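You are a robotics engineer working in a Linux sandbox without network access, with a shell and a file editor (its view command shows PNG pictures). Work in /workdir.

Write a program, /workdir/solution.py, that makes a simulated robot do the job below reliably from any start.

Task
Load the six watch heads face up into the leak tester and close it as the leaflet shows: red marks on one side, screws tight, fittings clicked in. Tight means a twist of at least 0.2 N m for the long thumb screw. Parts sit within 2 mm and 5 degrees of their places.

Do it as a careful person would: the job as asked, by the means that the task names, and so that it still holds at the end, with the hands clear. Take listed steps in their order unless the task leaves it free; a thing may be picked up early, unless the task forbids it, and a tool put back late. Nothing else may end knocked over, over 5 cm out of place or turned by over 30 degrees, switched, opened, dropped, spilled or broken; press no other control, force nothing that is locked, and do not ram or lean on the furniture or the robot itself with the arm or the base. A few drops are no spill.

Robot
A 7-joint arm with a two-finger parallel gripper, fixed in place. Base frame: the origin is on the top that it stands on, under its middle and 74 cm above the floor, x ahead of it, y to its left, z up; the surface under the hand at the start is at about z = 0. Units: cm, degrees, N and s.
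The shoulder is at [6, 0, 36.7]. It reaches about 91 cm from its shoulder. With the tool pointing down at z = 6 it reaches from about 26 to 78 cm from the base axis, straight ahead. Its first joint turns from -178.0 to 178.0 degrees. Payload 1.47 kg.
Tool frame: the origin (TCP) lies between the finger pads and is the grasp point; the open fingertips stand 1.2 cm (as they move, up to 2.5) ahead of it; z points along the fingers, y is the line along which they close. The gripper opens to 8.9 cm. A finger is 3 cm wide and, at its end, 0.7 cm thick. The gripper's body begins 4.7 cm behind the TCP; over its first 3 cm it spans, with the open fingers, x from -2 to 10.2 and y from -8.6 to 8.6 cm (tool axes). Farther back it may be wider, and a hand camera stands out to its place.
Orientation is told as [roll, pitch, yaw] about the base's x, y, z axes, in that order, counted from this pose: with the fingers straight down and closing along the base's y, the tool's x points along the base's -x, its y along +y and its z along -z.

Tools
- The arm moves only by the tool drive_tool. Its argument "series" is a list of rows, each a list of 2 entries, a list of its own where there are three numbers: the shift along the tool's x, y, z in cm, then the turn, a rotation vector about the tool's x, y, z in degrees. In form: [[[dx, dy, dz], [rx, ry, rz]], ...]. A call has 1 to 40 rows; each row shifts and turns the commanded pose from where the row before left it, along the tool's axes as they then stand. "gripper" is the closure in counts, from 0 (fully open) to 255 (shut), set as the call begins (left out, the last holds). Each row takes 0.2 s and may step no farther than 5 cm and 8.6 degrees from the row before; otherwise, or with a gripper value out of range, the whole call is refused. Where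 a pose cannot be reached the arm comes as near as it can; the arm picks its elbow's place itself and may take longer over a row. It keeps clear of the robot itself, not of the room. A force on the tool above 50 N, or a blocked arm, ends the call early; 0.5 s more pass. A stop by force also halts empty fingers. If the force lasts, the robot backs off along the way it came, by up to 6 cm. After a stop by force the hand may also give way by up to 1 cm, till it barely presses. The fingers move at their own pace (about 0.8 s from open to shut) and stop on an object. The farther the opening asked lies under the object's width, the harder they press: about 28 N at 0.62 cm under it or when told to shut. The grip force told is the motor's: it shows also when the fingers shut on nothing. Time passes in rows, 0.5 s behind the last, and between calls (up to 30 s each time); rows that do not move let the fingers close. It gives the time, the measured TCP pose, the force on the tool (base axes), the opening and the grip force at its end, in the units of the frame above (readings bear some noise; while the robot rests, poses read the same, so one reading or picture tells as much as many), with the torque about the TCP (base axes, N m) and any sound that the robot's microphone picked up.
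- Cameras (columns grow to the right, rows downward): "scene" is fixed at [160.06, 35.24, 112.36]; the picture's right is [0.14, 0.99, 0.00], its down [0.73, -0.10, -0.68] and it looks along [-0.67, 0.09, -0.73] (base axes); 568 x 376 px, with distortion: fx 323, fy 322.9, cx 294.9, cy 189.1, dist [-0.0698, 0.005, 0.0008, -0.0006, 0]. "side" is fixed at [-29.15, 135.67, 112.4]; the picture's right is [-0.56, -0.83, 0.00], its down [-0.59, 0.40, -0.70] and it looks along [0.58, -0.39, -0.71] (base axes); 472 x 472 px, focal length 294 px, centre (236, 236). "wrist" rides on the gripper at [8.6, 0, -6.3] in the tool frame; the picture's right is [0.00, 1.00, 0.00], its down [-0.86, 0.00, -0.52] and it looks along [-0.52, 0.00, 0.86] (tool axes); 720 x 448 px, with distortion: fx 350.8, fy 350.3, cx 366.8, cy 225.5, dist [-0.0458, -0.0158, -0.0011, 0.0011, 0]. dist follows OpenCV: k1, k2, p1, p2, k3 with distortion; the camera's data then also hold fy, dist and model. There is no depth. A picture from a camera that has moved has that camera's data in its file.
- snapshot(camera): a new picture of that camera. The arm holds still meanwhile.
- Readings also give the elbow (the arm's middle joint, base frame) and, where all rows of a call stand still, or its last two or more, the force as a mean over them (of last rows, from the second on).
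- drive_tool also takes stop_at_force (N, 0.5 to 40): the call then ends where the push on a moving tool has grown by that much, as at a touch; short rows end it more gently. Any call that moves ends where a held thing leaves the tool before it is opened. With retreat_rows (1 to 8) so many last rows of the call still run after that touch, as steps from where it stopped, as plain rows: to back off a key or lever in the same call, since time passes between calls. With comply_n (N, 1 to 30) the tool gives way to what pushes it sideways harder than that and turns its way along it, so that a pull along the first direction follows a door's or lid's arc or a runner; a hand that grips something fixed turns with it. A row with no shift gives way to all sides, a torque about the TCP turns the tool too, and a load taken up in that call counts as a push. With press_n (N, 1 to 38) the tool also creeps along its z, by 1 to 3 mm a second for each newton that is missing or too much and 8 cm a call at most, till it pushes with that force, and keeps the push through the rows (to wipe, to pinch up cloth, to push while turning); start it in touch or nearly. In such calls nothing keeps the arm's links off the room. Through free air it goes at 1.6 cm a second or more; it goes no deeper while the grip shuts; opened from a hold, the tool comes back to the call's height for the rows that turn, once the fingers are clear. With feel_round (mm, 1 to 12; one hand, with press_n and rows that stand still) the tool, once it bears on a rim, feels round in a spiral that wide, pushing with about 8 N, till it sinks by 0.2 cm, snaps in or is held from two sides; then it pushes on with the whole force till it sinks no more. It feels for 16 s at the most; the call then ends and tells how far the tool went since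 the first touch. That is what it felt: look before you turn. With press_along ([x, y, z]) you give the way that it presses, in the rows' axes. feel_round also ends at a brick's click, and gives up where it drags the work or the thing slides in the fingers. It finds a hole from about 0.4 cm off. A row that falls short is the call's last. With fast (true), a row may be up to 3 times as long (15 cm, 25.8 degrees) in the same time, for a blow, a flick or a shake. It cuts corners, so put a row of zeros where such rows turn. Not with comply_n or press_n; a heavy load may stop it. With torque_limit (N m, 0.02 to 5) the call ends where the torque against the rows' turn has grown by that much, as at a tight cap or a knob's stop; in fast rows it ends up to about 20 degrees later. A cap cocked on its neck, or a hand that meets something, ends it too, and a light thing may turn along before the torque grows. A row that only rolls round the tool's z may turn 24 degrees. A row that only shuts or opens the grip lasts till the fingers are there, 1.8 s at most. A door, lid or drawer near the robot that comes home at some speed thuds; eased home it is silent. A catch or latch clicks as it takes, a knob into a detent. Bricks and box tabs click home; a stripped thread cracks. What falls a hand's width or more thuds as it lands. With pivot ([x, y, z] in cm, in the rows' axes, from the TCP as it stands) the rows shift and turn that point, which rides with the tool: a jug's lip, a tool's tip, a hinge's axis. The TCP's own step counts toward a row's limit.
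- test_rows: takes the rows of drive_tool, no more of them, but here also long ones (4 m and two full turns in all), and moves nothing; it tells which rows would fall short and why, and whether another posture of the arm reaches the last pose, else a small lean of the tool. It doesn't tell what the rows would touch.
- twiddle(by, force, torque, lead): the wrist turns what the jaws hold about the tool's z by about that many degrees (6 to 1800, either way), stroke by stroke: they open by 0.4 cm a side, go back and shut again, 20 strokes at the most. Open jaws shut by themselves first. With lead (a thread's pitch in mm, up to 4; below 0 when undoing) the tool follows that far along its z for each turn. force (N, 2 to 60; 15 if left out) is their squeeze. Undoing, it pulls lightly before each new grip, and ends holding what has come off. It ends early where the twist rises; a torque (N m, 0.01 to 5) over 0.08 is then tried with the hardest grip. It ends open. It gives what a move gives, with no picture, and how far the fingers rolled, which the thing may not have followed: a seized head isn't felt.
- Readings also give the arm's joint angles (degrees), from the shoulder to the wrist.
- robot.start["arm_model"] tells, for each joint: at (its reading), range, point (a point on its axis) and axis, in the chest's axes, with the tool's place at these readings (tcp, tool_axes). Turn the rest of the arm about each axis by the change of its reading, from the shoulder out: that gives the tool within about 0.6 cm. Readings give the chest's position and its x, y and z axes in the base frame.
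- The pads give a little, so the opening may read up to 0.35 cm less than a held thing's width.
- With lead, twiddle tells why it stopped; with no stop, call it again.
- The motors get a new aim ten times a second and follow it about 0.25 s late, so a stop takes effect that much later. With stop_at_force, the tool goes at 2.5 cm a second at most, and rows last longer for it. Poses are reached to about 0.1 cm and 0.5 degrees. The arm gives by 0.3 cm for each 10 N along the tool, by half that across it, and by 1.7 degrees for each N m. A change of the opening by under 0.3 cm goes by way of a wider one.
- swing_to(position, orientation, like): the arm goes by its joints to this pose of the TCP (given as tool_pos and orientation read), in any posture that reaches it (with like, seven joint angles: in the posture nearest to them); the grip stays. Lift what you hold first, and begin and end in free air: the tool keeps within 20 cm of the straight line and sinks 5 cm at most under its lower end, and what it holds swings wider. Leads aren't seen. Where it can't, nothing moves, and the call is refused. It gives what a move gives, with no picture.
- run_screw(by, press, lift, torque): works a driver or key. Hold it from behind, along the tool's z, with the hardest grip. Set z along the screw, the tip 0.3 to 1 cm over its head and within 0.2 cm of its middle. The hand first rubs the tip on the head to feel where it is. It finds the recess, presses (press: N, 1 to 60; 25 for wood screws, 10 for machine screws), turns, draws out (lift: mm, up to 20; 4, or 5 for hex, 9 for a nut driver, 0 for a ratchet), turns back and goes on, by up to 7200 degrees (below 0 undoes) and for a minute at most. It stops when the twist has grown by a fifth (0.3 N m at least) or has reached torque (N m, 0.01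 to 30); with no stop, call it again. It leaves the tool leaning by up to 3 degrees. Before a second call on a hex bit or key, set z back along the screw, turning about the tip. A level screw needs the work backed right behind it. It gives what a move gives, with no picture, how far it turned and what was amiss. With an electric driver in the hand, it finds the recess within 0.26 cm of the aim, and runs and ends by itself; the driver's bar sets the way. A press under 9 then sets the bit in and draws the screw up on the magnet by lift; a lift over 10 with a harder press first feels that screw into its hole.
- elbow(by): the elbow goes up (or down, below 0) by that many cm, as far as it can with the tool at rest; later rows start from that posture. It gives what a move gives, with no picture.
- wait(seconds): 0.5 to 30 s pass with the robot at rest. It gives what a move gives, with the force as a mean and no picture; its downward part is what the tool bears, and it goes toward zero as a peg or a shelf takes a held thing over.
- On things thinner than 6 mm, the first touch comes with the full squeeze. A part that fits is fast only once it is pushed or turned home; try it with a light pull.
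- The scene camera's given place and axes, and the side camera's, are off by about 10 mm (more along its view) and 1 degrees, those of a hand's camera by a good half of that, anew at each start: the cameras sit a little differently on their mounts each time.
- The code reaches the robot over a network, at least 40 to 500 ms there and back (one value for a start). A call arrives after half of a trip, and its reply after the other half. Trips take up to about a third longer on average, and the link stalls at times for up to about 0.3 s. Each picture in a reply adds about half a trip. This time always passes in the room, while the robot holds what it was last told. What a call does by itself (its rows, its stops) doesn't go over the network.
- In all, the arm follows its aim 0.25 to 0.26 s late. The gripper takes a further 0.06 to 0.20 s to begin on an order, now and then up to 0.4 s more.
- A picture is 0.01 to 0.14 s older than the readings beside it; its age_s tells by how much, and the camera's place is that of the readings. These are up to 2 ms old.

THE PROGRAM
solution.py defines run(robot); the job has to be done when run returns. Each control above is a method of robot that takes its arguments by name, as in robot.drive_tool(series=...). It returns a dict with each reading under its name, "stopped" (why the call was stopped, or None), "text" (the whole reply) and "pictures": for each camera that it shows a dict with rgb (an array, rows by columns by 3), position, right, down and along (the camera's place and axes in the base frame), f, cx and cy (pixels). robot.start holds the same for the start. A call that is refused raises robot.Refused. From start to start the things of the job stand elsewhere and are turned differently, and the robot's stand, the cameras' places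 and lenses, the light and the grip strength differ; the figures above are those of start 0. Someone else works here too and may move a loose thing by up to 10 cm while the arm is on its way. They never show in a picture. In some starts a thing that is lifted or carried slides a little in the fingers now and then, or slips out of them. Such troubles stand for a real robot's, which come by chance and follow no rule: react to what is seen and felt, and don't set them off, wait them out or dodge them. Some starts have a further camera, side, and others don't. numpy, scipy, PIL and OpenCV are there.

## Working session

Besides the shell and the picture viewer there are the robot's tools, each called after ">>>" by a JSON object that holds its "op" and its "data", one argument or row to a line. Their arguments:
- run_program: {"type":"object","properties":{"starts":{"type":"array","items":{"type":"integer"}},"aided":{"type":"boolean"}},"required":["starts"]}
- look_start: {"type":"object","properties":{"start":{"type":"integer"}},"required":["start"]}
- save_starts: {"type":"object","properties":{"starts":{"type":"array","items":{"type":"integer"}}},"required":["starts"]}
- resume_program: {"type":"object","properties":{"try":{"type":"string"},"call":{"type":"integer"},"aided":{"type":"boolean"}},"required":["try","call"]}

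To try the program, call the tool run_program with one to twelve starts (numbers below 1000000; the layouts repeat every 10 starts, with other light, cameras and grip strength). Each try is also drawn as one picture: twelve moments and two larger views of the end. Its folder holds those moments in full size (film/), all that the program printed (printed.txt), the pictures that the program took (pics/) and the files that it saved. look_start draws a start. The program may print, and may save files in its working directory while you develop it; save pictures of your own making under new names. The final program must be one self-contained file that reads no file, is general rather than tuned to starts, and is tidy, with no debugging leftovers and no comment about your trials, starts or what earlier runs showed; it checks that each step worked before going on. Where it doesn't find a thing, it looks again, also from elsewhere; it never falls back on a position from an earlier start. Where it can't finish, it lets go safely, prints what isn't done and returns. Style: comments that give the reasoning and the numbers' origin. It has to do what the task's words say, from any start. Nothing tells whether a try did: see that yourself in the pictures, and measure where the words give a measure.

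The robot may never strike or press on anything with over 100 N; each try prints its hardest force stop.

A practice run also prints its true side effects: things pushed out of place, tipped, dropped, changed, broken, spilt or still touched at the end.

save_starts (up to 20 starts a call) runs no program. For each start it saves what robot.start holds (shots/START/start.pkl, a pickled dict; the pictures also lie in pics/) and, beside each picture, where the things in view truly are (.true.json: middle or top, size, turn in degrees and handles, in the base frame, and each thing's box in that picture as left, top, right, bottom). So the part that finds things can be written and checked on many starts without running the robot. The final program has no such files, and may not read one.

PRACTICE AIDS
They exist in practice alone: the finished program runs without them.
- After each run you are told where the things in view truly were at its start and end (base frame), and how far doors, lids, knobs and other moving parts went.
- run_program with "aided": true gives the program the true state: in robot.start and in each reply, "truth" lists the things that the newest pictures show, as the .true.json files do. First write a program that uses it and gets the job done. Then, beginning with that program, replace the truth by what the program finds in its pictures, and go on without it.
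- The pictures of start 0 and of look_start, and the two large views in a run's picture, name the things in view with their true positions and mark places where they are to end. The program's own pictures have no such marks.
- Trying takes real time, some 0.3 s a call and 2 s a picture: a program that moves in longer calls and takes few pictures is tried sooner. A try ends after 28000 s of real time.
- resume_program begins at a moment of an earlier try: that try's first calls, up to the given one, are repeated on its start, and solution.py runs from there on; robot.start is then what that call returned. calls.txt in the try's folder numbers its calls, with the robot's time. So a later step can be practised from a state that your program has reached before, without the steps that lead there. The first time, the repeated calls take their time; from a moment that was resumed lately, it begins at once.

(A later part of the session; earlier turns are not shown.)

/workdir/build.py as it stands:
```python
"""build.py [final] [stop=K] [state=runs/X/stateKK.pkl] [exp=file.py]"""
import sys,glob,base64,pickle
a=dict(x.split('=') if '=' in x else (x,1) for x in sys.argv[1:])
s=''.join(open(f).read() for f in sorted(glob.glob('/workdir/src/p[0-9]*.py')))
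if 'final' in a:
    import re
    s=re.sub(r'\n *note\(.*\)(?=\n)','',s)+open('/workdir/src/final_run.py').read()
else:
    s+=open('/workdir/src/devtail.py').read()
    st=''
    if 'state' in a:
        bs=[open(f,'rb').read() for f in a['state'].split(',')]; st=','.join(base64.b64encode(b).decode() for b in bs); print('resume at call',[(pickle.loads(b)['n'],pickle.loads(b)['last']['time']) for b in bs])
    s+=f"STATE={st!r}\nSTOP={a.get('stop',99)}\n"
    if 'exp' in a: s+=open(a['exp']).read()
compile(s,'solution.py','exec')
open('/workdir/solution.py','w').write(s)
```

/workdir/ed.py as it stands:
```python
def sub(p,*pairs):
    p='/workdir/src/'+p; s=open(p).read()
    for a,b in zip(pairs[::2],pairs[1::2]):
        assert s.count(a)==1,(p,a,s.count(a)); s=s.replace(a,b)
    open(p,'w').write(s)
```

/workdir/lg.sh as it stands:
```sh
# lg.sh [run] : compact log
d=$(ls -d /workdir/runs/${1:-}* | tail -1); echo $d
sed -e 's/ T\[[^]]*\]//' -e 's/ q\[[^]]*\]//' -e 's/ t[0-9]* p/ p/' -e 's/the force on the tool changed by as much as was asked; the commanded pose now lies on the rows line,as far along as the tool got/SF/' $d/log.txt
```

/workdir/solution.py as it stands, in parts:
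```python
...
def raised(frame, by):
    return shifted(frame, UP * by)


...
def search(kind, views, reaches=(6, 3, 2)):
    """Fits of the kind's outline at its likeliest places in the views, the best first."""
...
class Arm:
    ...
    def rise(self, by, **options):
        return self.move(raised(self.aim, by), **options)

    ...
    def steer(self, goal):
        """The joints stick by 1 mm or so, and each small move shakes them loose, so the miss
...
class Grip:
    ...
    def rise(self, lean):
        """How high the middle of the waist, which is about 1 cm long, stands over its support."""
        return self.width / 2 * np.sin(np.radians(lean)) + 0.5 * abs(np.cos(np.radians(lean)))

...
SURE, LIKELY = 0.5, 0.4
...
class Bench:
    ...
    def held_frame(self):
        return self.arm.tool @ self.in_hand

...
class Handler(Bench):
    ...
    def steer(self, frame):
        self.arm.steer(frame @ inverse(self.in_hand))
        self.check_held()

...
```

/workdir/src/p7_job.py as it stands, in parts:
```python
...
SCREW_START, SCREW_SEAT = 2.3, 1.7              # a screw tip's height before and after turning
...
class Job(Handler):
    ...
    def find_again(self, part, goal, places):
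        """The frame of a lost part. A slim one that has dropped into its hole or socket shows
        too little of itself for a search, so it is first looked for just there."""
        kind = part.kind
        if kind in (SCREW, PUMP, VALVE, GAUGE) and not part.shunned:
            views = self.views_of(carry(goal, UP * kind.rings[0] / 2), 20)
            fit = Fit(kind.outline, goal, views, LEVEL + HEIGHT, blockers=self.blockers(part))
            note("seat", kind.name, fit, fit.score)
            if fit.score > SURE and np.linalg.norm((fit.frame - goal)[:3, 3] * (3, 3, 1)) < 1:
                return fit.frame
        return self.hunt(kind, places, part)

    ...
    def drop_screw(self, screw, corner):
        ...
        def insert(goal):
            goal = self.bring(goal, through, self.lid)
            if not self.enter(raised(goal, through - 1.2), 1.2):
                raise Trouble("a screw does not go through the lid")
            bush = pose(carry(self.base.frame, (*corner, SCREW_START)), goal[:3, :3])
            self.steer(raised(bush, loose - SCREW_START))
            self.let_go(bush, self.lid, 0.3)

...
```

```bash
cd /workdir && for s in 102 107 108; do echo "=== $s"; sh lg.sh 039_start$s | grep -E 'STEP|DROP|LOST|FAST|seat|EMPTY|pressed|TURNED|passed|blocked|thud|snap ' | grep -v '^[0-9]* snap$' | sed -n '/STEP 7/,$p' | cut -c1-200; done
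```

```text
=== 102
# === STEP 7 tightening the screws call 209
# TURNED 1900.00  1.80
# TURNED 2234.00 the twist at the wrist rose to the torque asked for 1.73
# TURNED 203.00 it turns too hard, or the strokes slip, at about 0.27 N m 1.74
# TURNED 1.00 the twist at the wrist rose to the torque asked for 1.74
# === STEP 8 the pump call 268
# EMPTY seat
# seat hand pump <[ 37.92 -35.94   7.41] y-0.2 l0.0 m0.25 n130> 0.21
# DROP hand pump
# LOST hand pump
# seat hand pump <[ 38.09 -36.01   7.5 ] y-0.2 l0.0 m0.77 n124> 0.67
316 drive {n10,press_n: 18,feel_round: 3} p[38.05,-36.07,12.31] o[0.1,0.1,130.2] F[-0.7,0.4,-0.3] w2.0 the tool went since the first touch: [-0.03,0.03,-0.07] | heard: snap | stopped in row 7: it sank
# pressed [-0.07 -0.    0.1 ] ['snap']
# LOST hand pump
# seat hand pump <[ 38.07 -36.     7.35] y-0.2 l0.0 m0.88 n125> 0.76
# FAST hand pump
# === STEP 9 the bleed valve call 343
# EMPTY seat
# seat bleed valve <[ 29.98 -35.82   7.47] y-0.2 l0.0 m0.21 n100> 0.17
# DROP bleed valve
# LOST bleed valve
# seat bleed valve <[ 30.08 -35.95   8.06] y-0.2 l0.0 m0.69 n100> 0.57
395 drive {n10,press_n: 18,feel_round: 3} p[30.08,-36.01,11.37] o[-0.4,0.2,160.0] F[0.8,0.2,0.6] w1.81 the tool went since the first touch: [-0.03,-0.02,-0.52] | heard: snap | stopped in row 10: it sa
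# pressed [ 0.04 -0.03 -0.11] ['snap']
# LOST bleed valve
# seat bleed valve <[ 30.18 -36.     7.41] y-0.2 l0.0 m0.56 n100> 0.47
# LOST bleed valve
# LOST bleed valve
# FAST bleed valve
# === STEP 10 the gauge call 505
# EMPTY seat
# seat pressure gauge <[ 34.21 -35.88   7.24] y-0.1 l0.0 m0.20 n187> 0.18
# DROP pressure gauge
# LOST pressure gauge
# seat pressure gauge <[ 34.08 -35.97   8.08] y-0.1 l0.0 m0.87 n190> 0.79
559 drive {n16,sf4} p[34.03,-35.97,11.89] o[-0.1,-0.1,159.6] F[-0.4,-1.3,-1.8] w4.18 heard: snap | stopped in row 15: SF
# pressed [-0.08  0.01 -0.02] ['snap']
# LOST pressure gauge
# seat pressure gauge <[ 34.08 -35.98   7.91] y-0.1 l0.0 m0.88 n189> 0.79
# FAST pressure gauge
=== 107
# === STEP 7 tightening the screws call 181
# TURNED 1900.00  1.80
# TURNED 2208.00 the twist at the wrist rose to the torque asked for 1.71
# TURNED 186.00 it turns too hard, or the strokes slip, at about 0.21 N m 1.73
# TURNED 17.00 the twist at the wrist rose to the torque asked for 1.72
# === STEP 8 the pump call 240
# EMPTY seat
# seat hand pump <[40.83  9.9   7.44] y135.4 l0.0 m0.25 n129> 0.21
# DROP hand pump
# LOST hand pump
# seat hand pump <[41.02  9.97  7.49] y135.4 l0.0 m0.80 n128> 0.70
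287 drive {n16,sf4} p[41.02,9.91,12.22] o[0.0,0.1,-164.9] F[1.6,-2.3,-2.2] w2.0 heard: snap | stopped in row 12: SF
# pressed [ 0.04 -0.07  0.09] ['snap']
# LOST hand pump
# seat hand pump <[40.97  9.95  7.43] y135.4 l0.0 m0.82 n129> 0.71
# FAST hand pump
# === STEP 9 the bleed valve call 313
# EMPTY seat
# seat bleed valve <[46.45  4.32  7.33] y135.5 l0.0 m0.21 n100> 0.17
# DROP bleed valve
# LOST bleed valve
# seat bleed valve <[46.65  4.34  8.1 ] y135.5 l0.0 m0.80 n100> 0.67
366 drive {n10,press_n: 18,feel_round: 3} p[46.47,4.34,11.36] o[-0.7,0.9,145.5] F[-0.5,0.1,0.6] w1.76 the tool went since the first touch: [-0.22,0.07,-0.54] | heard: snap | stopped in row 10: it sank
# pressed [-0.21  0.02 -0.08] ['snap']
# LOST bleed valve
# seat bleed valve <[46.43  4.46  7.46] y135.5 l0.0 m0.69 n100> 0.57
# FAST bleed valve
# === STEP 10 the gauge call 394
# EMPTY seat
# seat pressure gauge <[43.84  7.12  8.08] y135.4 l0.0 m0.22 n192> 0.20
# DROP pressure gauge
# LOST pressure gauge
# seat pressure gauge <[43.88  7.15  8.13] y135.4 l0.0 m0.84 n192> 0.76
452 drive {n16,sf4} p[43.83,7.09,12.0] o[0.0,0.3,155.3] F[0.9,1.7,-3.0] w4.13 heard: snap | stopped in row 13: SF
# pressed [ 0.03 -0.02  0.06] ['snap']
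# LOST pressure gauge
# seat pressure gauge <[43.82  7.11  7.92] y135.4 l0.0 m0.87 n192> 0.79
# FAST pressure gauge
=== 108
# === STEP 7 tightening the screws call 200
# TURNED 1900.00  1.80
# TURNED 2224.00 the twist at the wrist rose to the torque asked for 1.69
# TURNED 229.00 it turns too hard, or the strokes slip, at about 0.24 N m 1.73
# TURNED 27.00 the twist at the wrist rose to the torque asked for 1.73
# === STEP 8 the pump call 259
# EMPTY seat
# seat hand pump <[46.62 -8.94  7.21] y179.6 l0.0 m0.25 n128> 0.22
# DROP hand pump
# LOST hand pump
# seat hand pump <[46.8  -9.01  7.53] y179.6 l0.0 m0.71 n130> 0.61
310 drive {n17,sf4} p[46.92,-8.96,12.16] o[0.0,-0.4,-179.9] F[0.6,0.9,-0.7] w1.96 heard: snap | stops so far: 1,the hardest at 50 N | stopped in row 15: SF
# pressed [-0.    0.05  0.05] ['snap']
# LOST hand pump
# seat hand pump <[46.83 -9.03  7.47] y179.6 l0.0 m0.71 n132> 0.62
# FAST hand pump
# === STEP 9 the bleed valve call 337
# EMPTY seat
# seat bleed valve <[54.53 -9.07  7.09] y179.6 l0.0 m0.21 n100> 0.17
# DROP bleed valve
# LOST bleed valve
# seat bleed valve <[54.79 -9.08  8.08] y179.6 l0.0 m0.75 n100> 0.62
392 drive {n10,press_n: 18,feel_round: 3} p[55.04,-8.96,11.17] o[0.3,-0.7,179.5] F[-0.5,0.4,1.3] w1.8 the tool went since the first touch: [0.11,0.22,-0.9] | heard: snap | stops so far: 1,the hardest 
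# pressed [ 0.02  0.06 -0.09] ['snap']
# LOST bleed valve
# seat bleed valve <[54.8  -9.04  7.41] y179.6 l0.0 m0.69 n100> 0.57
# FAST bleed valve
# === STEP 10 the gauge call 419
# EMPTY seat
# seat pressure gauge <[50.69 -8.99  7.91] y179.6 l0.0 m0.13 n192> 0.12
434 drive {n13} p[39.31,-9.91,21.59] o[0.1,-0.2,165.4] F[0.0,0.4,-0.1] w0.0 heard: thud | stops so far: 1,the hardest at 50 N | stopped in row 9: the held thing left the tool; the commanded pose is no
# LOST pressure gauge
# seat pressure gauge <[50.71 -9.05  7.12] y179.6 l0.0 m0.15 n192> 0.13
# LOST pressure gauge
# DROP pressure gauge
# LOST pressure gauge
# seat pressure gauge <[50.69 -8.95  7.9 ] y179.6 l0.0 m0.23 n192> 0.21
569 drive {n10,press_n: 18} p[50.59,-8.93,12.33] o[0.0,6.6,170.1] F[-6.9,2.6,18.2] w4.21 heard: snap | stops so far: 1,the hardest at 50 N
# pressed [ 0.24  0.08 -0.04] ['snap']
# LOST pressure gauge
# seat pressure gauge <[50.81 -9.04  7.97] y179.6 l0.0 m0.93 n192> 0.84
# FAST pressure gauge
```

```bash
cd /workdir && sh lg.sh 039_start108 | grep -n -m1 'stops so far' | cut -c1-300; n=$(sh lg.sh 039_start108 | grep -n -m1 'stops so far' | cut -d: -f1); sh lg.sh 039_start108 | sed -n "$((n-25)),$((n+25))p" | cut -c1-230
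```

```text
244:167 drive {n6} p[45.51,-3.62,10.67] o[-0.2,0.9,170.2] F[-2.0,1.1,-0.1] w2.57 stops so far: 1,the hardest at 50 N | stopped in row 6: the force on the tool passed its limit at 50 N (the readings are from after the stop); the commanded pose is now the measured one
150 snap
151 drive {n12} p[44.59,-3.14,17.04] o[-0.3,14.9,139.6] F[0.4,-0.2,0.4] w8.87 
152 snap
# seat thumb screw <[45.4  -3.5   2.01] y180.0 l0.0 m0.05 n100> 0.04
# plan thumb screw 0.02 [-39.29  25.31   8.89   0.     0.    -0.71]
153 drive {n10} p[25.31,-15.88,14.73] o[0.2,0.1,139.9] F[-0.2,-0.2,0.4] w8.87 
154 elbow {by: 20} p[25.34,-15.89,14.74] o[0.2,0.1,139.9] F[-0.7,0.1,0.3] w8.87 OOR: row 1
155 snap
# spot thumb screw <[ 25.59 -16.01   0.8 ] y-0.0 l0.0 m1.00 n54> [-0.    0.03  0.  ]
156 drive {n1,g147} p[25.3,-15.93,14.73] o[0.2,0.1,139.9] F[0.2,0.5,-0.1] w3.72 
157 drive {n1,sf6} p[25.34,-16.02,11.52] o[0.2,0.1,139.9] F[-0.1,-0.5,0.9] w3.72 
158 drive {n7,sf6} p[25.67,-15.94,9.07] o[0.2,0.1,139.9] F[0.2,0.1,-0.7] w3.72 
159 drive {n1,g255} p[25.66,-15.95,9.08] o[0.3,0.1,139.9] F[0.0,1.0,1.0] w2.59 
160 drive {n8} p[25.74,-16.1,16.03] o[0.0,0.0,139.9] F[0.0,0.3,-0.4] w2.59 
161 drive {n10} p[45.55,-3.49,17.22] o[0.1,-0.1,169.9] F[-0.6,0.4,0.0] w2.59 
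162 snap
#T long thumb screw [45.5, -3.5, 12.5] yaw -145.0 tilt 1 z [8.9, 16.1]
# held <[45.44 -3.49  9.  ] y30.0 l0.6 m0.92 n83> [ 0.06 -0.04  0.05] [ 0.  -0.5 -0. ]
# spot lid <[50.87 -9.1   5.6 ] y180.0 l0.0 m0.99 n123> [-0.02 -0.01  0.  ]
163 drive {n1} p[45.49,-3.74,16.91] o[-0.1,0.6,169.9] F[0.0,-0.1,0.0] w2.59 
164 drive {n3} p[45.57,-3.8,15.67] o[-0.1,0.5,169.9] F[-0.3,0.3,0.1] w2.59 
165 drive {n1} p[45.49,-3.71,15.64] o[-0.1,0.6,169.9] F[-0.2,0.7,-0.6] w2.59 
# sink [-0.01  0.03  1.41]
166 drive {n19,sf4} p[45.37,-3.63,13.65] o[-0.1,0.7,169.9] F[0.4,-0.6,-0.5] w2.59 
# sink [-0.12  0.11 -0.58]
167 drive {n6} p[45.51,-3.62,10.67] o[-0.2,0.9,170.2] F[-2.0,1.1,-0.1] w2.57 stops so far: 1,the hardest at 50 N | stopped in row 6: the force on the tool passed its limit at 50 N (the readings are from after the stop); the comman
168 drive {n1} p[45.62,-3.68,10.77] o[-0.3,1.0,170.2] F[-0.8,0.0,-0.1] w2.57 stops so far: 1,the hardest at 50 N
169 drive {n1,g147} p[45.63,-3.68,10.77] o[-0.3,1.0,170.2] F[0.0,-0.3,-0.5] w3.72 stops so far: 1,the hardest at 50 N
170 drive {n3} p[45.56,-3.69,13.17] o[-0.3,1.1,170.1] F[0.3,0.2,0.1] w3.72 stops so far: 1,the hardest at 50 N
171 drive {n2} p[45.41,-3.87,17.14] o[-0.3,1.1,170.2] F[-1.0,-0.1,-0.8] w3.72 stops so far: 1,the hardest at 50 N
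172 drive {n1,g0} p[45.42,-3.86,17.13] o[-0.5,0.7,170.2] F[1.3,0.9,0.1] w8.84 stops so far: 1,the hardest at 50 N
173 snap
#T clear chamber tube [50.8, -9.1, 3.7] yaw 173.0 tilt 0 z [1.2, 6.2]
#T long thumb screw [45.4, -14.4, 5.8] yaw -176.0 tilt 0 z [2.3, 9.4]
#T long thumb screw [56.3, -3.7, 5.8] yaw -157.0 tilt 0 z [2.3, 9.4]
#T long thumb screw [45.5, -3.6, 5.8] yaw -154.0 tilt 0 z [2.3, 9.4]
# spot lid <[50.81 -9.15  5.6 ] y178.9 l0.0 m0.99 n124> [-0.09 -0.05  0.  ]
# spot thumb screw <[45.4  -3.64  2.23] y28.9 l0.0 m0.98 n54> [-0.2  -0.01 -0.07]
# plan thumb screw 4.99 [-49.66  21.62   8.89   0.     0.    -0.34]
174 drive {n12} p[20.03,-16.44,14.95] o[-0.1,0.0,130.1] F[-0.2,-1.0,-0.2] w8.84 stops so far: 1,the hardest at 50 N
175 elbow {by: 20} p[20.05,-16.45,14.96] o[-0.1,0.0,130.1] F[0.3,0.0,0.4] w8.84 OOR: row 1 | stops so far: 1,the hardest at 50 N
176 snap
# spot thumb screw <[ 20.02 -16.47   0.8 ] y-0.0 l0.0 m1.00 n53> [0.02 0.   0.  ]
177 drive {n1,g147} p[20.05,-16.44,14.95] o[-0.1,0.0,130.1] F[-0.2,-0.1,0.3] w3.73 stops so far: 1,the hardest at 50 N
178 drive {n1,sf6} p[20.12,-16.42,11.56] o[-0.1,-0.1,130.1] F[-0.1,-0.4,0.0] w3.73 stops so far: 1,the hardest at 50 N
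179 drive {n7,sf6} p[20.26,-16.28,9.08] o[-0.1,0.0,130.1] F[0.3,0.0,0.0] w3.73 stops so far: 1,the hardest at 50 N
180 drive {n1,g255} p[20.2,-16.36,9.0] o[0.1,0.0,130.0] F[-2.6,-1.8,0.0] w2.5 stops so far: 1,the hardest at 50 N
181 drive {n8} p[20.13,-16.26,15.99] o[-0.1,0.0,130.1] F[-0.1,-0.4,-0.5] w2.5 stops so far: 1,the hardest at 50 N
182 drive {n15} p[56.34,-14.99,16.82] o[0.1,0.2,158.8] F[-0.3,0.1,-1.0] w2.5 stops so far: 1,the hardest at 50 N
183 snap
#T long thumb screw [56.3, -15.0, 12.2] yaw -145.0 tilt 1 z [8.7, 15.8]
```

```bash
cd /workdir && sh lg.sh 039_start102 | sed -n '/^395 /,/STEP 10/p' | grep -v '^[0-9]* snap$' | cut -c1-200 | grep -E '^#|sf|g255'
```

```text
# pressed [ 0.04 -0.03 -0.11] ['snap']
397 drive {n16,sf4} p[30.08,-36.01,11.37] o[-0.4,0.1,160.0] F[-0.7,0.4,0.2] w1.81 stopped in row 3: SF
#T red bleed valve [30.1, -36.0, 8.9] yaw -60.0 tilt 3 z [7.4, 10.4]
# spot lid <[ 34.05 -35.95   5.6 ] y-0.2 l0.0 m1.00 n137> [-0.02  0.03  0.  ]
# spot bleed valve <[ 30.14 -36.     7.39] y-10.2 l0.0 m0.64 n55> [ 0.08 -0.06 -0.06]
# LOST bleed valve
# seat bleed valve <[ 30.18 -36.     7.41] y-0.2 l0.0 m0.56 n100> 0.47
# hunt bleed valve [ 30.07 -35.97   7.45]
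# hunt bleed valve [ 59.06 -37.97   0.  ] <[ 30.04 -36.03   7.42] y-0.0 l2.6 m0.85 n61> <[ 29.18 -35.82   6.95] y-0.0 l6.3 m0.84 n61> <[ 29.52 -35.9    7.16] y-0.1 l5.5 m0.84 n61>
# closer <[ 30.5  -36.59   7.61] y-1.2 l14.0 m0.55 n110>
# hunt bleed valve [  9.06 -38.08   0.  ] <[ 30.03 -35.81   7.4 ] y-0.0 l3.6 m0.98 n56> <[ 30.04 -35.8    7.41] y-0.0 l3.6 m0.98 n56> <[ 30.04 -35.8    7.43] y-0.0 l3.6 m0.98 n56>
# closer <[ 29.79 -35.75   7.53] y-0.6 l10.9 m0.75 n91>
# plan bleed valve 5.62 [-56.02  43.64  11.35  10.62   2.66 -83.85]
# spot bleed valve <[ 29.77 -35.76   7.53] y-0.6 l10.9 m0.78 n55> [-0.02 -0.01  0.  ]
438 drive {n1,sf6} p[30.96,-36.47,13.75] o[10.7,2.4,40.1] F[-1.4,-0.9,0.1] w3.03 
439 drive {n7,sf6} p[30.55,-36.25,11.64] o[10.6,2.7,40.2] F[-0.6,-0.1,2.0] w3.03 stopped in row 7: SF
# LOST bleed valve
# hunt bleed valve [ 29.77 -35.76   7.53]
# hunt bleed valve [ 59.06 -37.97   0.  ]
# hunt bleed valve [  9.06 -38.08   0.  ] <[ 30.02 -35.88   7.4 ] y-0.0 l3.4 m0.98 n57> <[ 30.01 -35.88   7.41] y-0.0 l3.5 m0.98 n57> <[ 30.01 -35.89   7.43] y-0.0 l3.5 m0.98 n57>
# closer <[ 29.72 -35.84   7.53] y-0.5 l11.2 m0.78 n90>
# plan bleed valve 8.53 [-56.02  43.8   11.45   9.59  -0.87 -23.81]
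# spot bleed valve <[ 29.77 -35.91   7.53] y-0.5 l11.2 m0.74 n54> [ 0.05 -0.08  0.  ]
467 drive {n1,sf6} p[31.12,-36.65,13.82] o[9.4,-1.2,100.4] F[-0.4,0.0,0.0] w3.02 
468 drive {n7,sf6} p[30.83,-36.58,12.44] o[9.1,-1.1,100.4] F[0.5,0.6,0.6] w3.02 stopped in row 6: SF
# LOST bleed valve
# hunt bleed valve [ 29.77 -35.91   7.53]
# hunt bleed valve [ 59.06 -37.97   0.  ] <[ 30.04 -36.08   7.41] y-0.0 l2.0 m0.84 n62> <[ 29.86 -36.01   7.31] y-0.0 l3.2 m0.84 n61>
# closer <[ 30.54 -36.83   7.73] y-1.5 l19.6 m0.54 n114>
# hunt bleed valve [  9.06 -38.08   0.  ] <[ 30.02 -35.85   7.38] y-0.0 l3.5 m0.98 n56> <[ 30.01 -35.85   7.39] y-0.0 l3.6 m0.98 n56> <[ 30.01 -35.86   7.4 ] y-0.0 l3.5 m0.98 n56>
# closer <[ 29.73 -35.76   7.53] y-0.5 l11.7 m0.78 n91>
# plan bleed valve 11.87 [-55.65  43.98  11.49  -2.03  -1.51  35.52]
# spot bleed valve <[ 29.82 -35.75   7.53] y-0.5 l11.7 m0.63 n52> [0.09 0.02 0.  ]
498 drive {n1,sf6} p[31.37,-36.5,13.92] o[-2.3,-1.9,159.5] F[-0.3,0.1,0.8] w2.98 
499 drive {n7,sf6} p[30.88,-36.41,11.46] o[-2.3,-1.9,159.5] F[-0.5,0.4,0.2] w2.98 
500 drive {n1,g255} p[30.87,-36.44,11.56] o[-2.3,-1.9,159.5] F[-0.5,-0.5,0.5] w1.8 
501 drive {n11,sf4} p[30.84,-36.43,11.57] o[-2.3,-1.9,159.5] F[0.2,0.1,0.3] w1.8 stopped in row 4: SF
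# FAST bleed valve
# === STEP 10 the gauge call 505
```

```bash
cd /workdir && grep -l 'passed its limit' runs/*/log.txt | while read f; do grep -H -m3 'passed its limit' $f | sed -e 's/ T\[[^]]*\]//' -e 's/ q\[[^]]*\]//' | cut -c1-200; done; ls runs/036_start100; head -5 runs/036_start100/calls.txt; grep -c . runs/036_start100/calls.txt
```

```text
runs/016_start0/log.txt:245 drive {n10,sf4} t399 p[45.56,-14.38,10.66] o[0.4,0.7,160.4] F[-1.6,0.2,-0.5] w2.54 stops so far: 1,the hardest at 50 N | stopped in row 5: the force on the tool passed its 
runs/019_start22/log.txt:567 drive {n24} t1541 p[29.76,12.74,16.14] o[-2.3,-13.3,-106.9] F[-0.9,-0.7,-0.3] w8.88 stops so far: 1,the hardest at 66 N | stopped in row 5: the force on the tool passed it
runs/019_start22/log.txt:569 swing {} t1544 p[31.18,13.21,36.16] o[0.4,-11.3,-113.3] F[-0.7,-2.2,0.9] w8.88 stops so far: 2,the hardest at 66 N | stopped: the force on the tool passed its limit at 50 
runs/019_start22/log.txt:570 drive {n23} t1546 p[30.41,13.55,35.65] o[-2.0,-9.0,-115.1] F[-0.3,-1.3,-0.2] w8.88 stops so far: 3,the hardest at 66 N | stopped in row 4: the force on the tool passed its
runs/026_start50/log.txt:728 drive {n1} t1965 p[36.89,-14.51,8.06] o[0.2,40.3,-159.2] F[1.2,0.3,1.0] w3.5 stops so far: 1,the hardest at 50 N | stopped in row 1: the force on the tool passed its limit
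runs/026_start50/log.txt:750 drive {n1} t2023 p[36.88,-14.16,8.97] o[0.0,9.9,-170.4] F[-1.1,-1.0,2.4] w3.48 stops so far: 2,the hardest at 50 N | stopped in row 1: the force on the tool passed its lim
runs/026_start50/log.txt:771 drive {n1} t2081 p[37.1,-14.14,8.75] o[-0.3,0.1,8.8] F[-0.2,-0.3,1.5] w3.52 stops so far: 3,the hardest at 50 N | stopped in row 1: the force on the tool passed its limit 
runs/032_start61/log.txt:448 drive {n36} t981 p[42.31,18.61,25.15] o[0.7,0.4,-150.8] F[0.2,-2.7,4.6] w0.04 stops so far: 1,the hardest at 55 N | stopped in row 24: the force on the tool passed its lim
runs/032_start61/log.txt:450 swing {} t984 p[40.51,19.63,35.91] o[-4.5,0.3,-153.9] F[-0.4,-1.0,-1.0] w0.0 stops so far: 2,the hardest at 59 N | stopped: the force on the tool passed its limit at 59 N 
runs/032_start61/log.txt:452 drive {n13} t986 p[44.05,20.46,34.43] o[-8.1,5.8,-156.8] F[1.3,-1.9,-0.2] w0.0 stops so far: 3,the hardest at 70 N | stopped in row 4: the force on the tool passed its lim
runs/039_start108/log.txt:167 drive {n6} t253 p[45.51,-3.62,10.67] o[-0.2,0.9,170.2] F[-2.0,1.1,-0.1] w2.57 stops so far: 1,the hardest at 50 N | stopped in row 6: the force on the tool passed its lim
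calls.txt
film
film.png
pics
printed.txt
solution.py
1 0.8 s drive_tool
2 2.1 s drive_tool
3 5.7 s swing_to
4 5.8 s snapshot
5 7.4 s drive_tool
542
```

```bash
cd /workdir && cat > t30.py <<'EOF'
import re,glob,numpy as np
rows=[]
for f in sorted(glob.glob('runs/0[23]*/log.txt')):
    L=open(f).read().split('\n')
    try: a=[i for i,l in enumerate(L) if 'STEP 6' in l][0]
    except: continue
    b=([i for i,l in enumerate(L) if 'STEP 7' in l]+[len(L)])[0]
    for i in range(a,b-2):
        m=re.match(r'# sink \[\s*(\S+)\s+(\S+)\s+(\S+)\s*\]',L[i])
        if m and ' drive {n6}' in L[i+1] or m and ' drive {n7}' in L[i+1]:
            p0=re.search(r' p\[(.*?)\]',L[i-1]); p1=re.search(r' p\[(.*?)\]',L[i+1])
            if not p0: continue
            z0=float(p0.group(1).split(',')[2]); z1=float(p1.group(1).split(',')[2])
            # sink goal tip height = 2.75+through-1.2
            rows.append((f.split('/')[1],float(m.group(3)),z1-z0, 'passed' in L[i+1]))
print(len(rows))
import importlib.util,sys
src=open('solution.py').read()
ns={}; exec(src,ns)
g=ns['CLOSED']+ns['LID_TOP']-1.2
tips=np.array([g+r[1]+r[2] for r in rows]); print(g, np.percentile(tips,[0,2,10,50,90,100]))
for r,t in sorted(zip(rows,tips),key=lambda x:x[1])[:15]: print(r,round(t,2))
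EOF
python3 t30.py
```

```text
123
6.000000000000001 [2.33 2.46 2.57 2.72 2.84 2.98]
('023_start49', -0.46, -3.209999999999999, False) 2.33
('023_start49', -0.38, -3.2699999999999996, False) 2.35
('039_start108', -0.58, -2.9800000000000004, True) 2.44
('023_start49', -0.53, -2.99, False) 2.48
('023_start43', -0.56, -2.9499999999999993, False) 2.49
('023_start47', -0.49, -2.99, False) 2.52
('028_start69', -0.37, -3.1099999999999994, False) 2.52
('023_start47', -0.45, -3.0199999999999996, False) 2.53
('023_start40', -0.44, -3.0100000000000016, False) 2.55
('023_start49', -0.5, -2.9299999999999997, False) 2.57
('028_start67', -0.42, -3.01, False) 2.57
('028_start68', -0.57, -2.8599999999999994, False) 2.57
('023_start42', -0.46, -2.969999999999999, False) 2.57
('028_start60', -0.56, -2.869999999999999, False) 2.57
('038_start108', -0.45, -2.9799999999999986, False) 2.57
```

```bash
cd /workdir && cat > /tmp/e.py <<'EOF'
from ed import sub
sub('src/p7_job.py', """            self.steer(raised(bush, loose - SCREW_START))
            self.let_go""", """            # Close to the robot the arm sags by 0.3 cm, so the last bit goes by the reading.
            self.steer(raised(bush, loose - SCREW_START + 0.4))
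            self.arm.rise(loose - self.held_frame()[2, 3], pace=0.2)
            self.let_go""")
sub('src/p7_job.py', "if fit.score > SURE and np.linalg.norm((fit.frame - goal)", "if fit.score > LIKELY and np.linalg.norm((fit.frame - goal)")
EOF
cat ed.py; PYTHONPATH=. python3 /tmp/e.py && python3 build.py final && python3 -m py_compile solution.py && awk 'length>100' solution.py; python3 -m pyflakes solution.py 2>&1 | head; grep -n 'note(' solution.py; wc -l solution.py
```

```text
def sub(p,*pairs):
    p='/workdir/src/'+p; s=open(p).read()
    for a,b in zip(pairs[::2],pairs[1::2]):
        assert s.count(a)==1,(p,a,s.count(a)); s=s.replace(a,b)
    open(p,'w').write(s)
python3.13: No module named pyflakes
1074:                note("UNTWIST", arm.joints)
1097:        note("SLIP", self.held.kind.name, places)
1132:        note("glimpse", *fits[:2])
1166:        note("calibrated", fit)
1184:            note("survey", kind.name, *[fit.score for fit in fits])
1218:            note("hunt", kind.name, place, *[fit for fit in fits if fit.score > LIKELY and possible(fit, others)][:3])
1236:            note("tumbled", fit)
1241:        note("closer", fit)
1258:            note("spot", part.kind.name, fits[-1], fits[-1].frame[:3, 3] - part.frame[:3, 3])
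1420:        note("held", fit, np.array([np.cross(across, UP), across, UP]) @ (fit.frame[:3, 3] - frame[:3, 3]), turn_vector(view.tool[:3, :3].T @ fit.frame[:3, :3] @ frame[:3, :3].T @ view.tool[:3, :3]))
1439:            note("sink", self.held_frame()[:3, 3] - goal[:3, 3])
1516:        note("turn_over", cost, grasp is not None and (polar(grasp), lean_of(goal), goal[:3, 3]))
1578:                note("plan", part.kind.name, cost, grasp is not None and polar(grasp))
1584:                    note("FAST", part.kind.name)
1597:                note("LOST", lost.part.kind.name)
1614:            note("seat", kind.name, fit, fit.score)
1648:        note("pocket", fit, fit.frame[:3, 3] - goal[:3, 3])
1707:        note("felt", arm.tool[2, 3] - length, arm.force)
1728:        note("lid", self.lid.frame[:3, 3])
1730:        note("TURNED", rolled, stop, screw.frame[2, 3])
1789:                note("pressed", self.held_frame()[:3, 3] - goal[:3, 3], arm.sounds)
1832:def note(*a):
1889:            note('=== STEP', k, steps[k][0], 'call', job.arm.robot.n)
1891:            if k == 1: note('mount', job.mount[:3, 3], turn_vector(job.mount[:3, :3]), 'base', job.base.frame[:3, 3], yaw_of(job.base.frame), [(p.kind.name[-5:], p.frame[:2, 3].round(1).tolist()) for p in job.parts])
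1914:        note('DROP', part.kind.name)
1927:        note('EMPTY seat'); _hunt, self.hunt = self.hunt, lambda *a: None
1933 solution.py
Traceback (most recent call last):
  File "/tmp/e.py", line 2, in <module>
    sub('src/p7_job.py', """            self.steer(raised(bush, loose - SCREW_START))
    ~~~^^^^^^^^^^^^^^^^^^^^^^^^^^^^^^^^^^^^^^^^^^^^^^^^^^^^^^^^^^^^^^^^^^^^^^^^^^^^^^
                self.let_go""", """            # Close to the robot the arm sags by 0.3 cm, so the last bit goes by the reading.
                ^^^^^^^^^^^^^^^^^^^^^^^^^^^^^^^^^^^^^^^^^^^^^^^^^^^^^^^^^^^^^^^^^^^^^^^^^^^^^^^^^^^^^^^^^^^^^^^^^^^^^^^^^^^^^^^^
                self.steer(raised(bush, loose - SCREW_START + 0.4))
                ^^^^^^^^^^^^^^^^^^^^^^^^^^^^^^^^^^^^^^^^^^^^^^^^^^^
                self.arm.rise(loose - self.held_frame()[2, 3], pace=0.2)
                ^^^^^^^^^^^^^^^^^^^^^^^^^^^^^^^^^^^^^^^^^^^^^^^^^^^^^^^^
                self.let_go""")
                ^^^^^^^^^^^^^^^
  File "/workdir/ed.py", line 2, in sub
    p='/workdir/src/'+p; s=open(p).read()
                           ~~~~^^^
FileNotFoundError: [Errno 2] No such file or directory: '/workdir/src/src/p7_job.py'
```

```bash
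cd /workdir && sed -i "s#'src/p7#'p7#" /tmp/e.py && PYTHONPATH=. python3 /tmp/e.py && python3 build.py final && python3 -m py_compile solution.py && awk 'length>100' solution.py; grep -n 'note(' solution.py; wc -l solution.py; python3 - <<'EOF'
import ast,re,collections
s=open('/workdir/solution.py').read()
t=ast.parse(s)
defs=[n.name for n in ast.walk(t) if isinstance(n,(ast.FunctionDef,ast.ClassDef))]
defs+=[x.id for n in t.body if isinstance(n,ast.Assign) for tt in n.targets for x in ast.walk(tt) if isinstance(x,ast.Name)]
for d in set(defs):
    if len(re.findall(r'\b'+d+r'\b',s))<2: print('unused',d)
EOF
cp solution.py final_v7.py; rm -rf src_old7; cp -r src src_old7
```

```text
1820 solution.py
unused run
```

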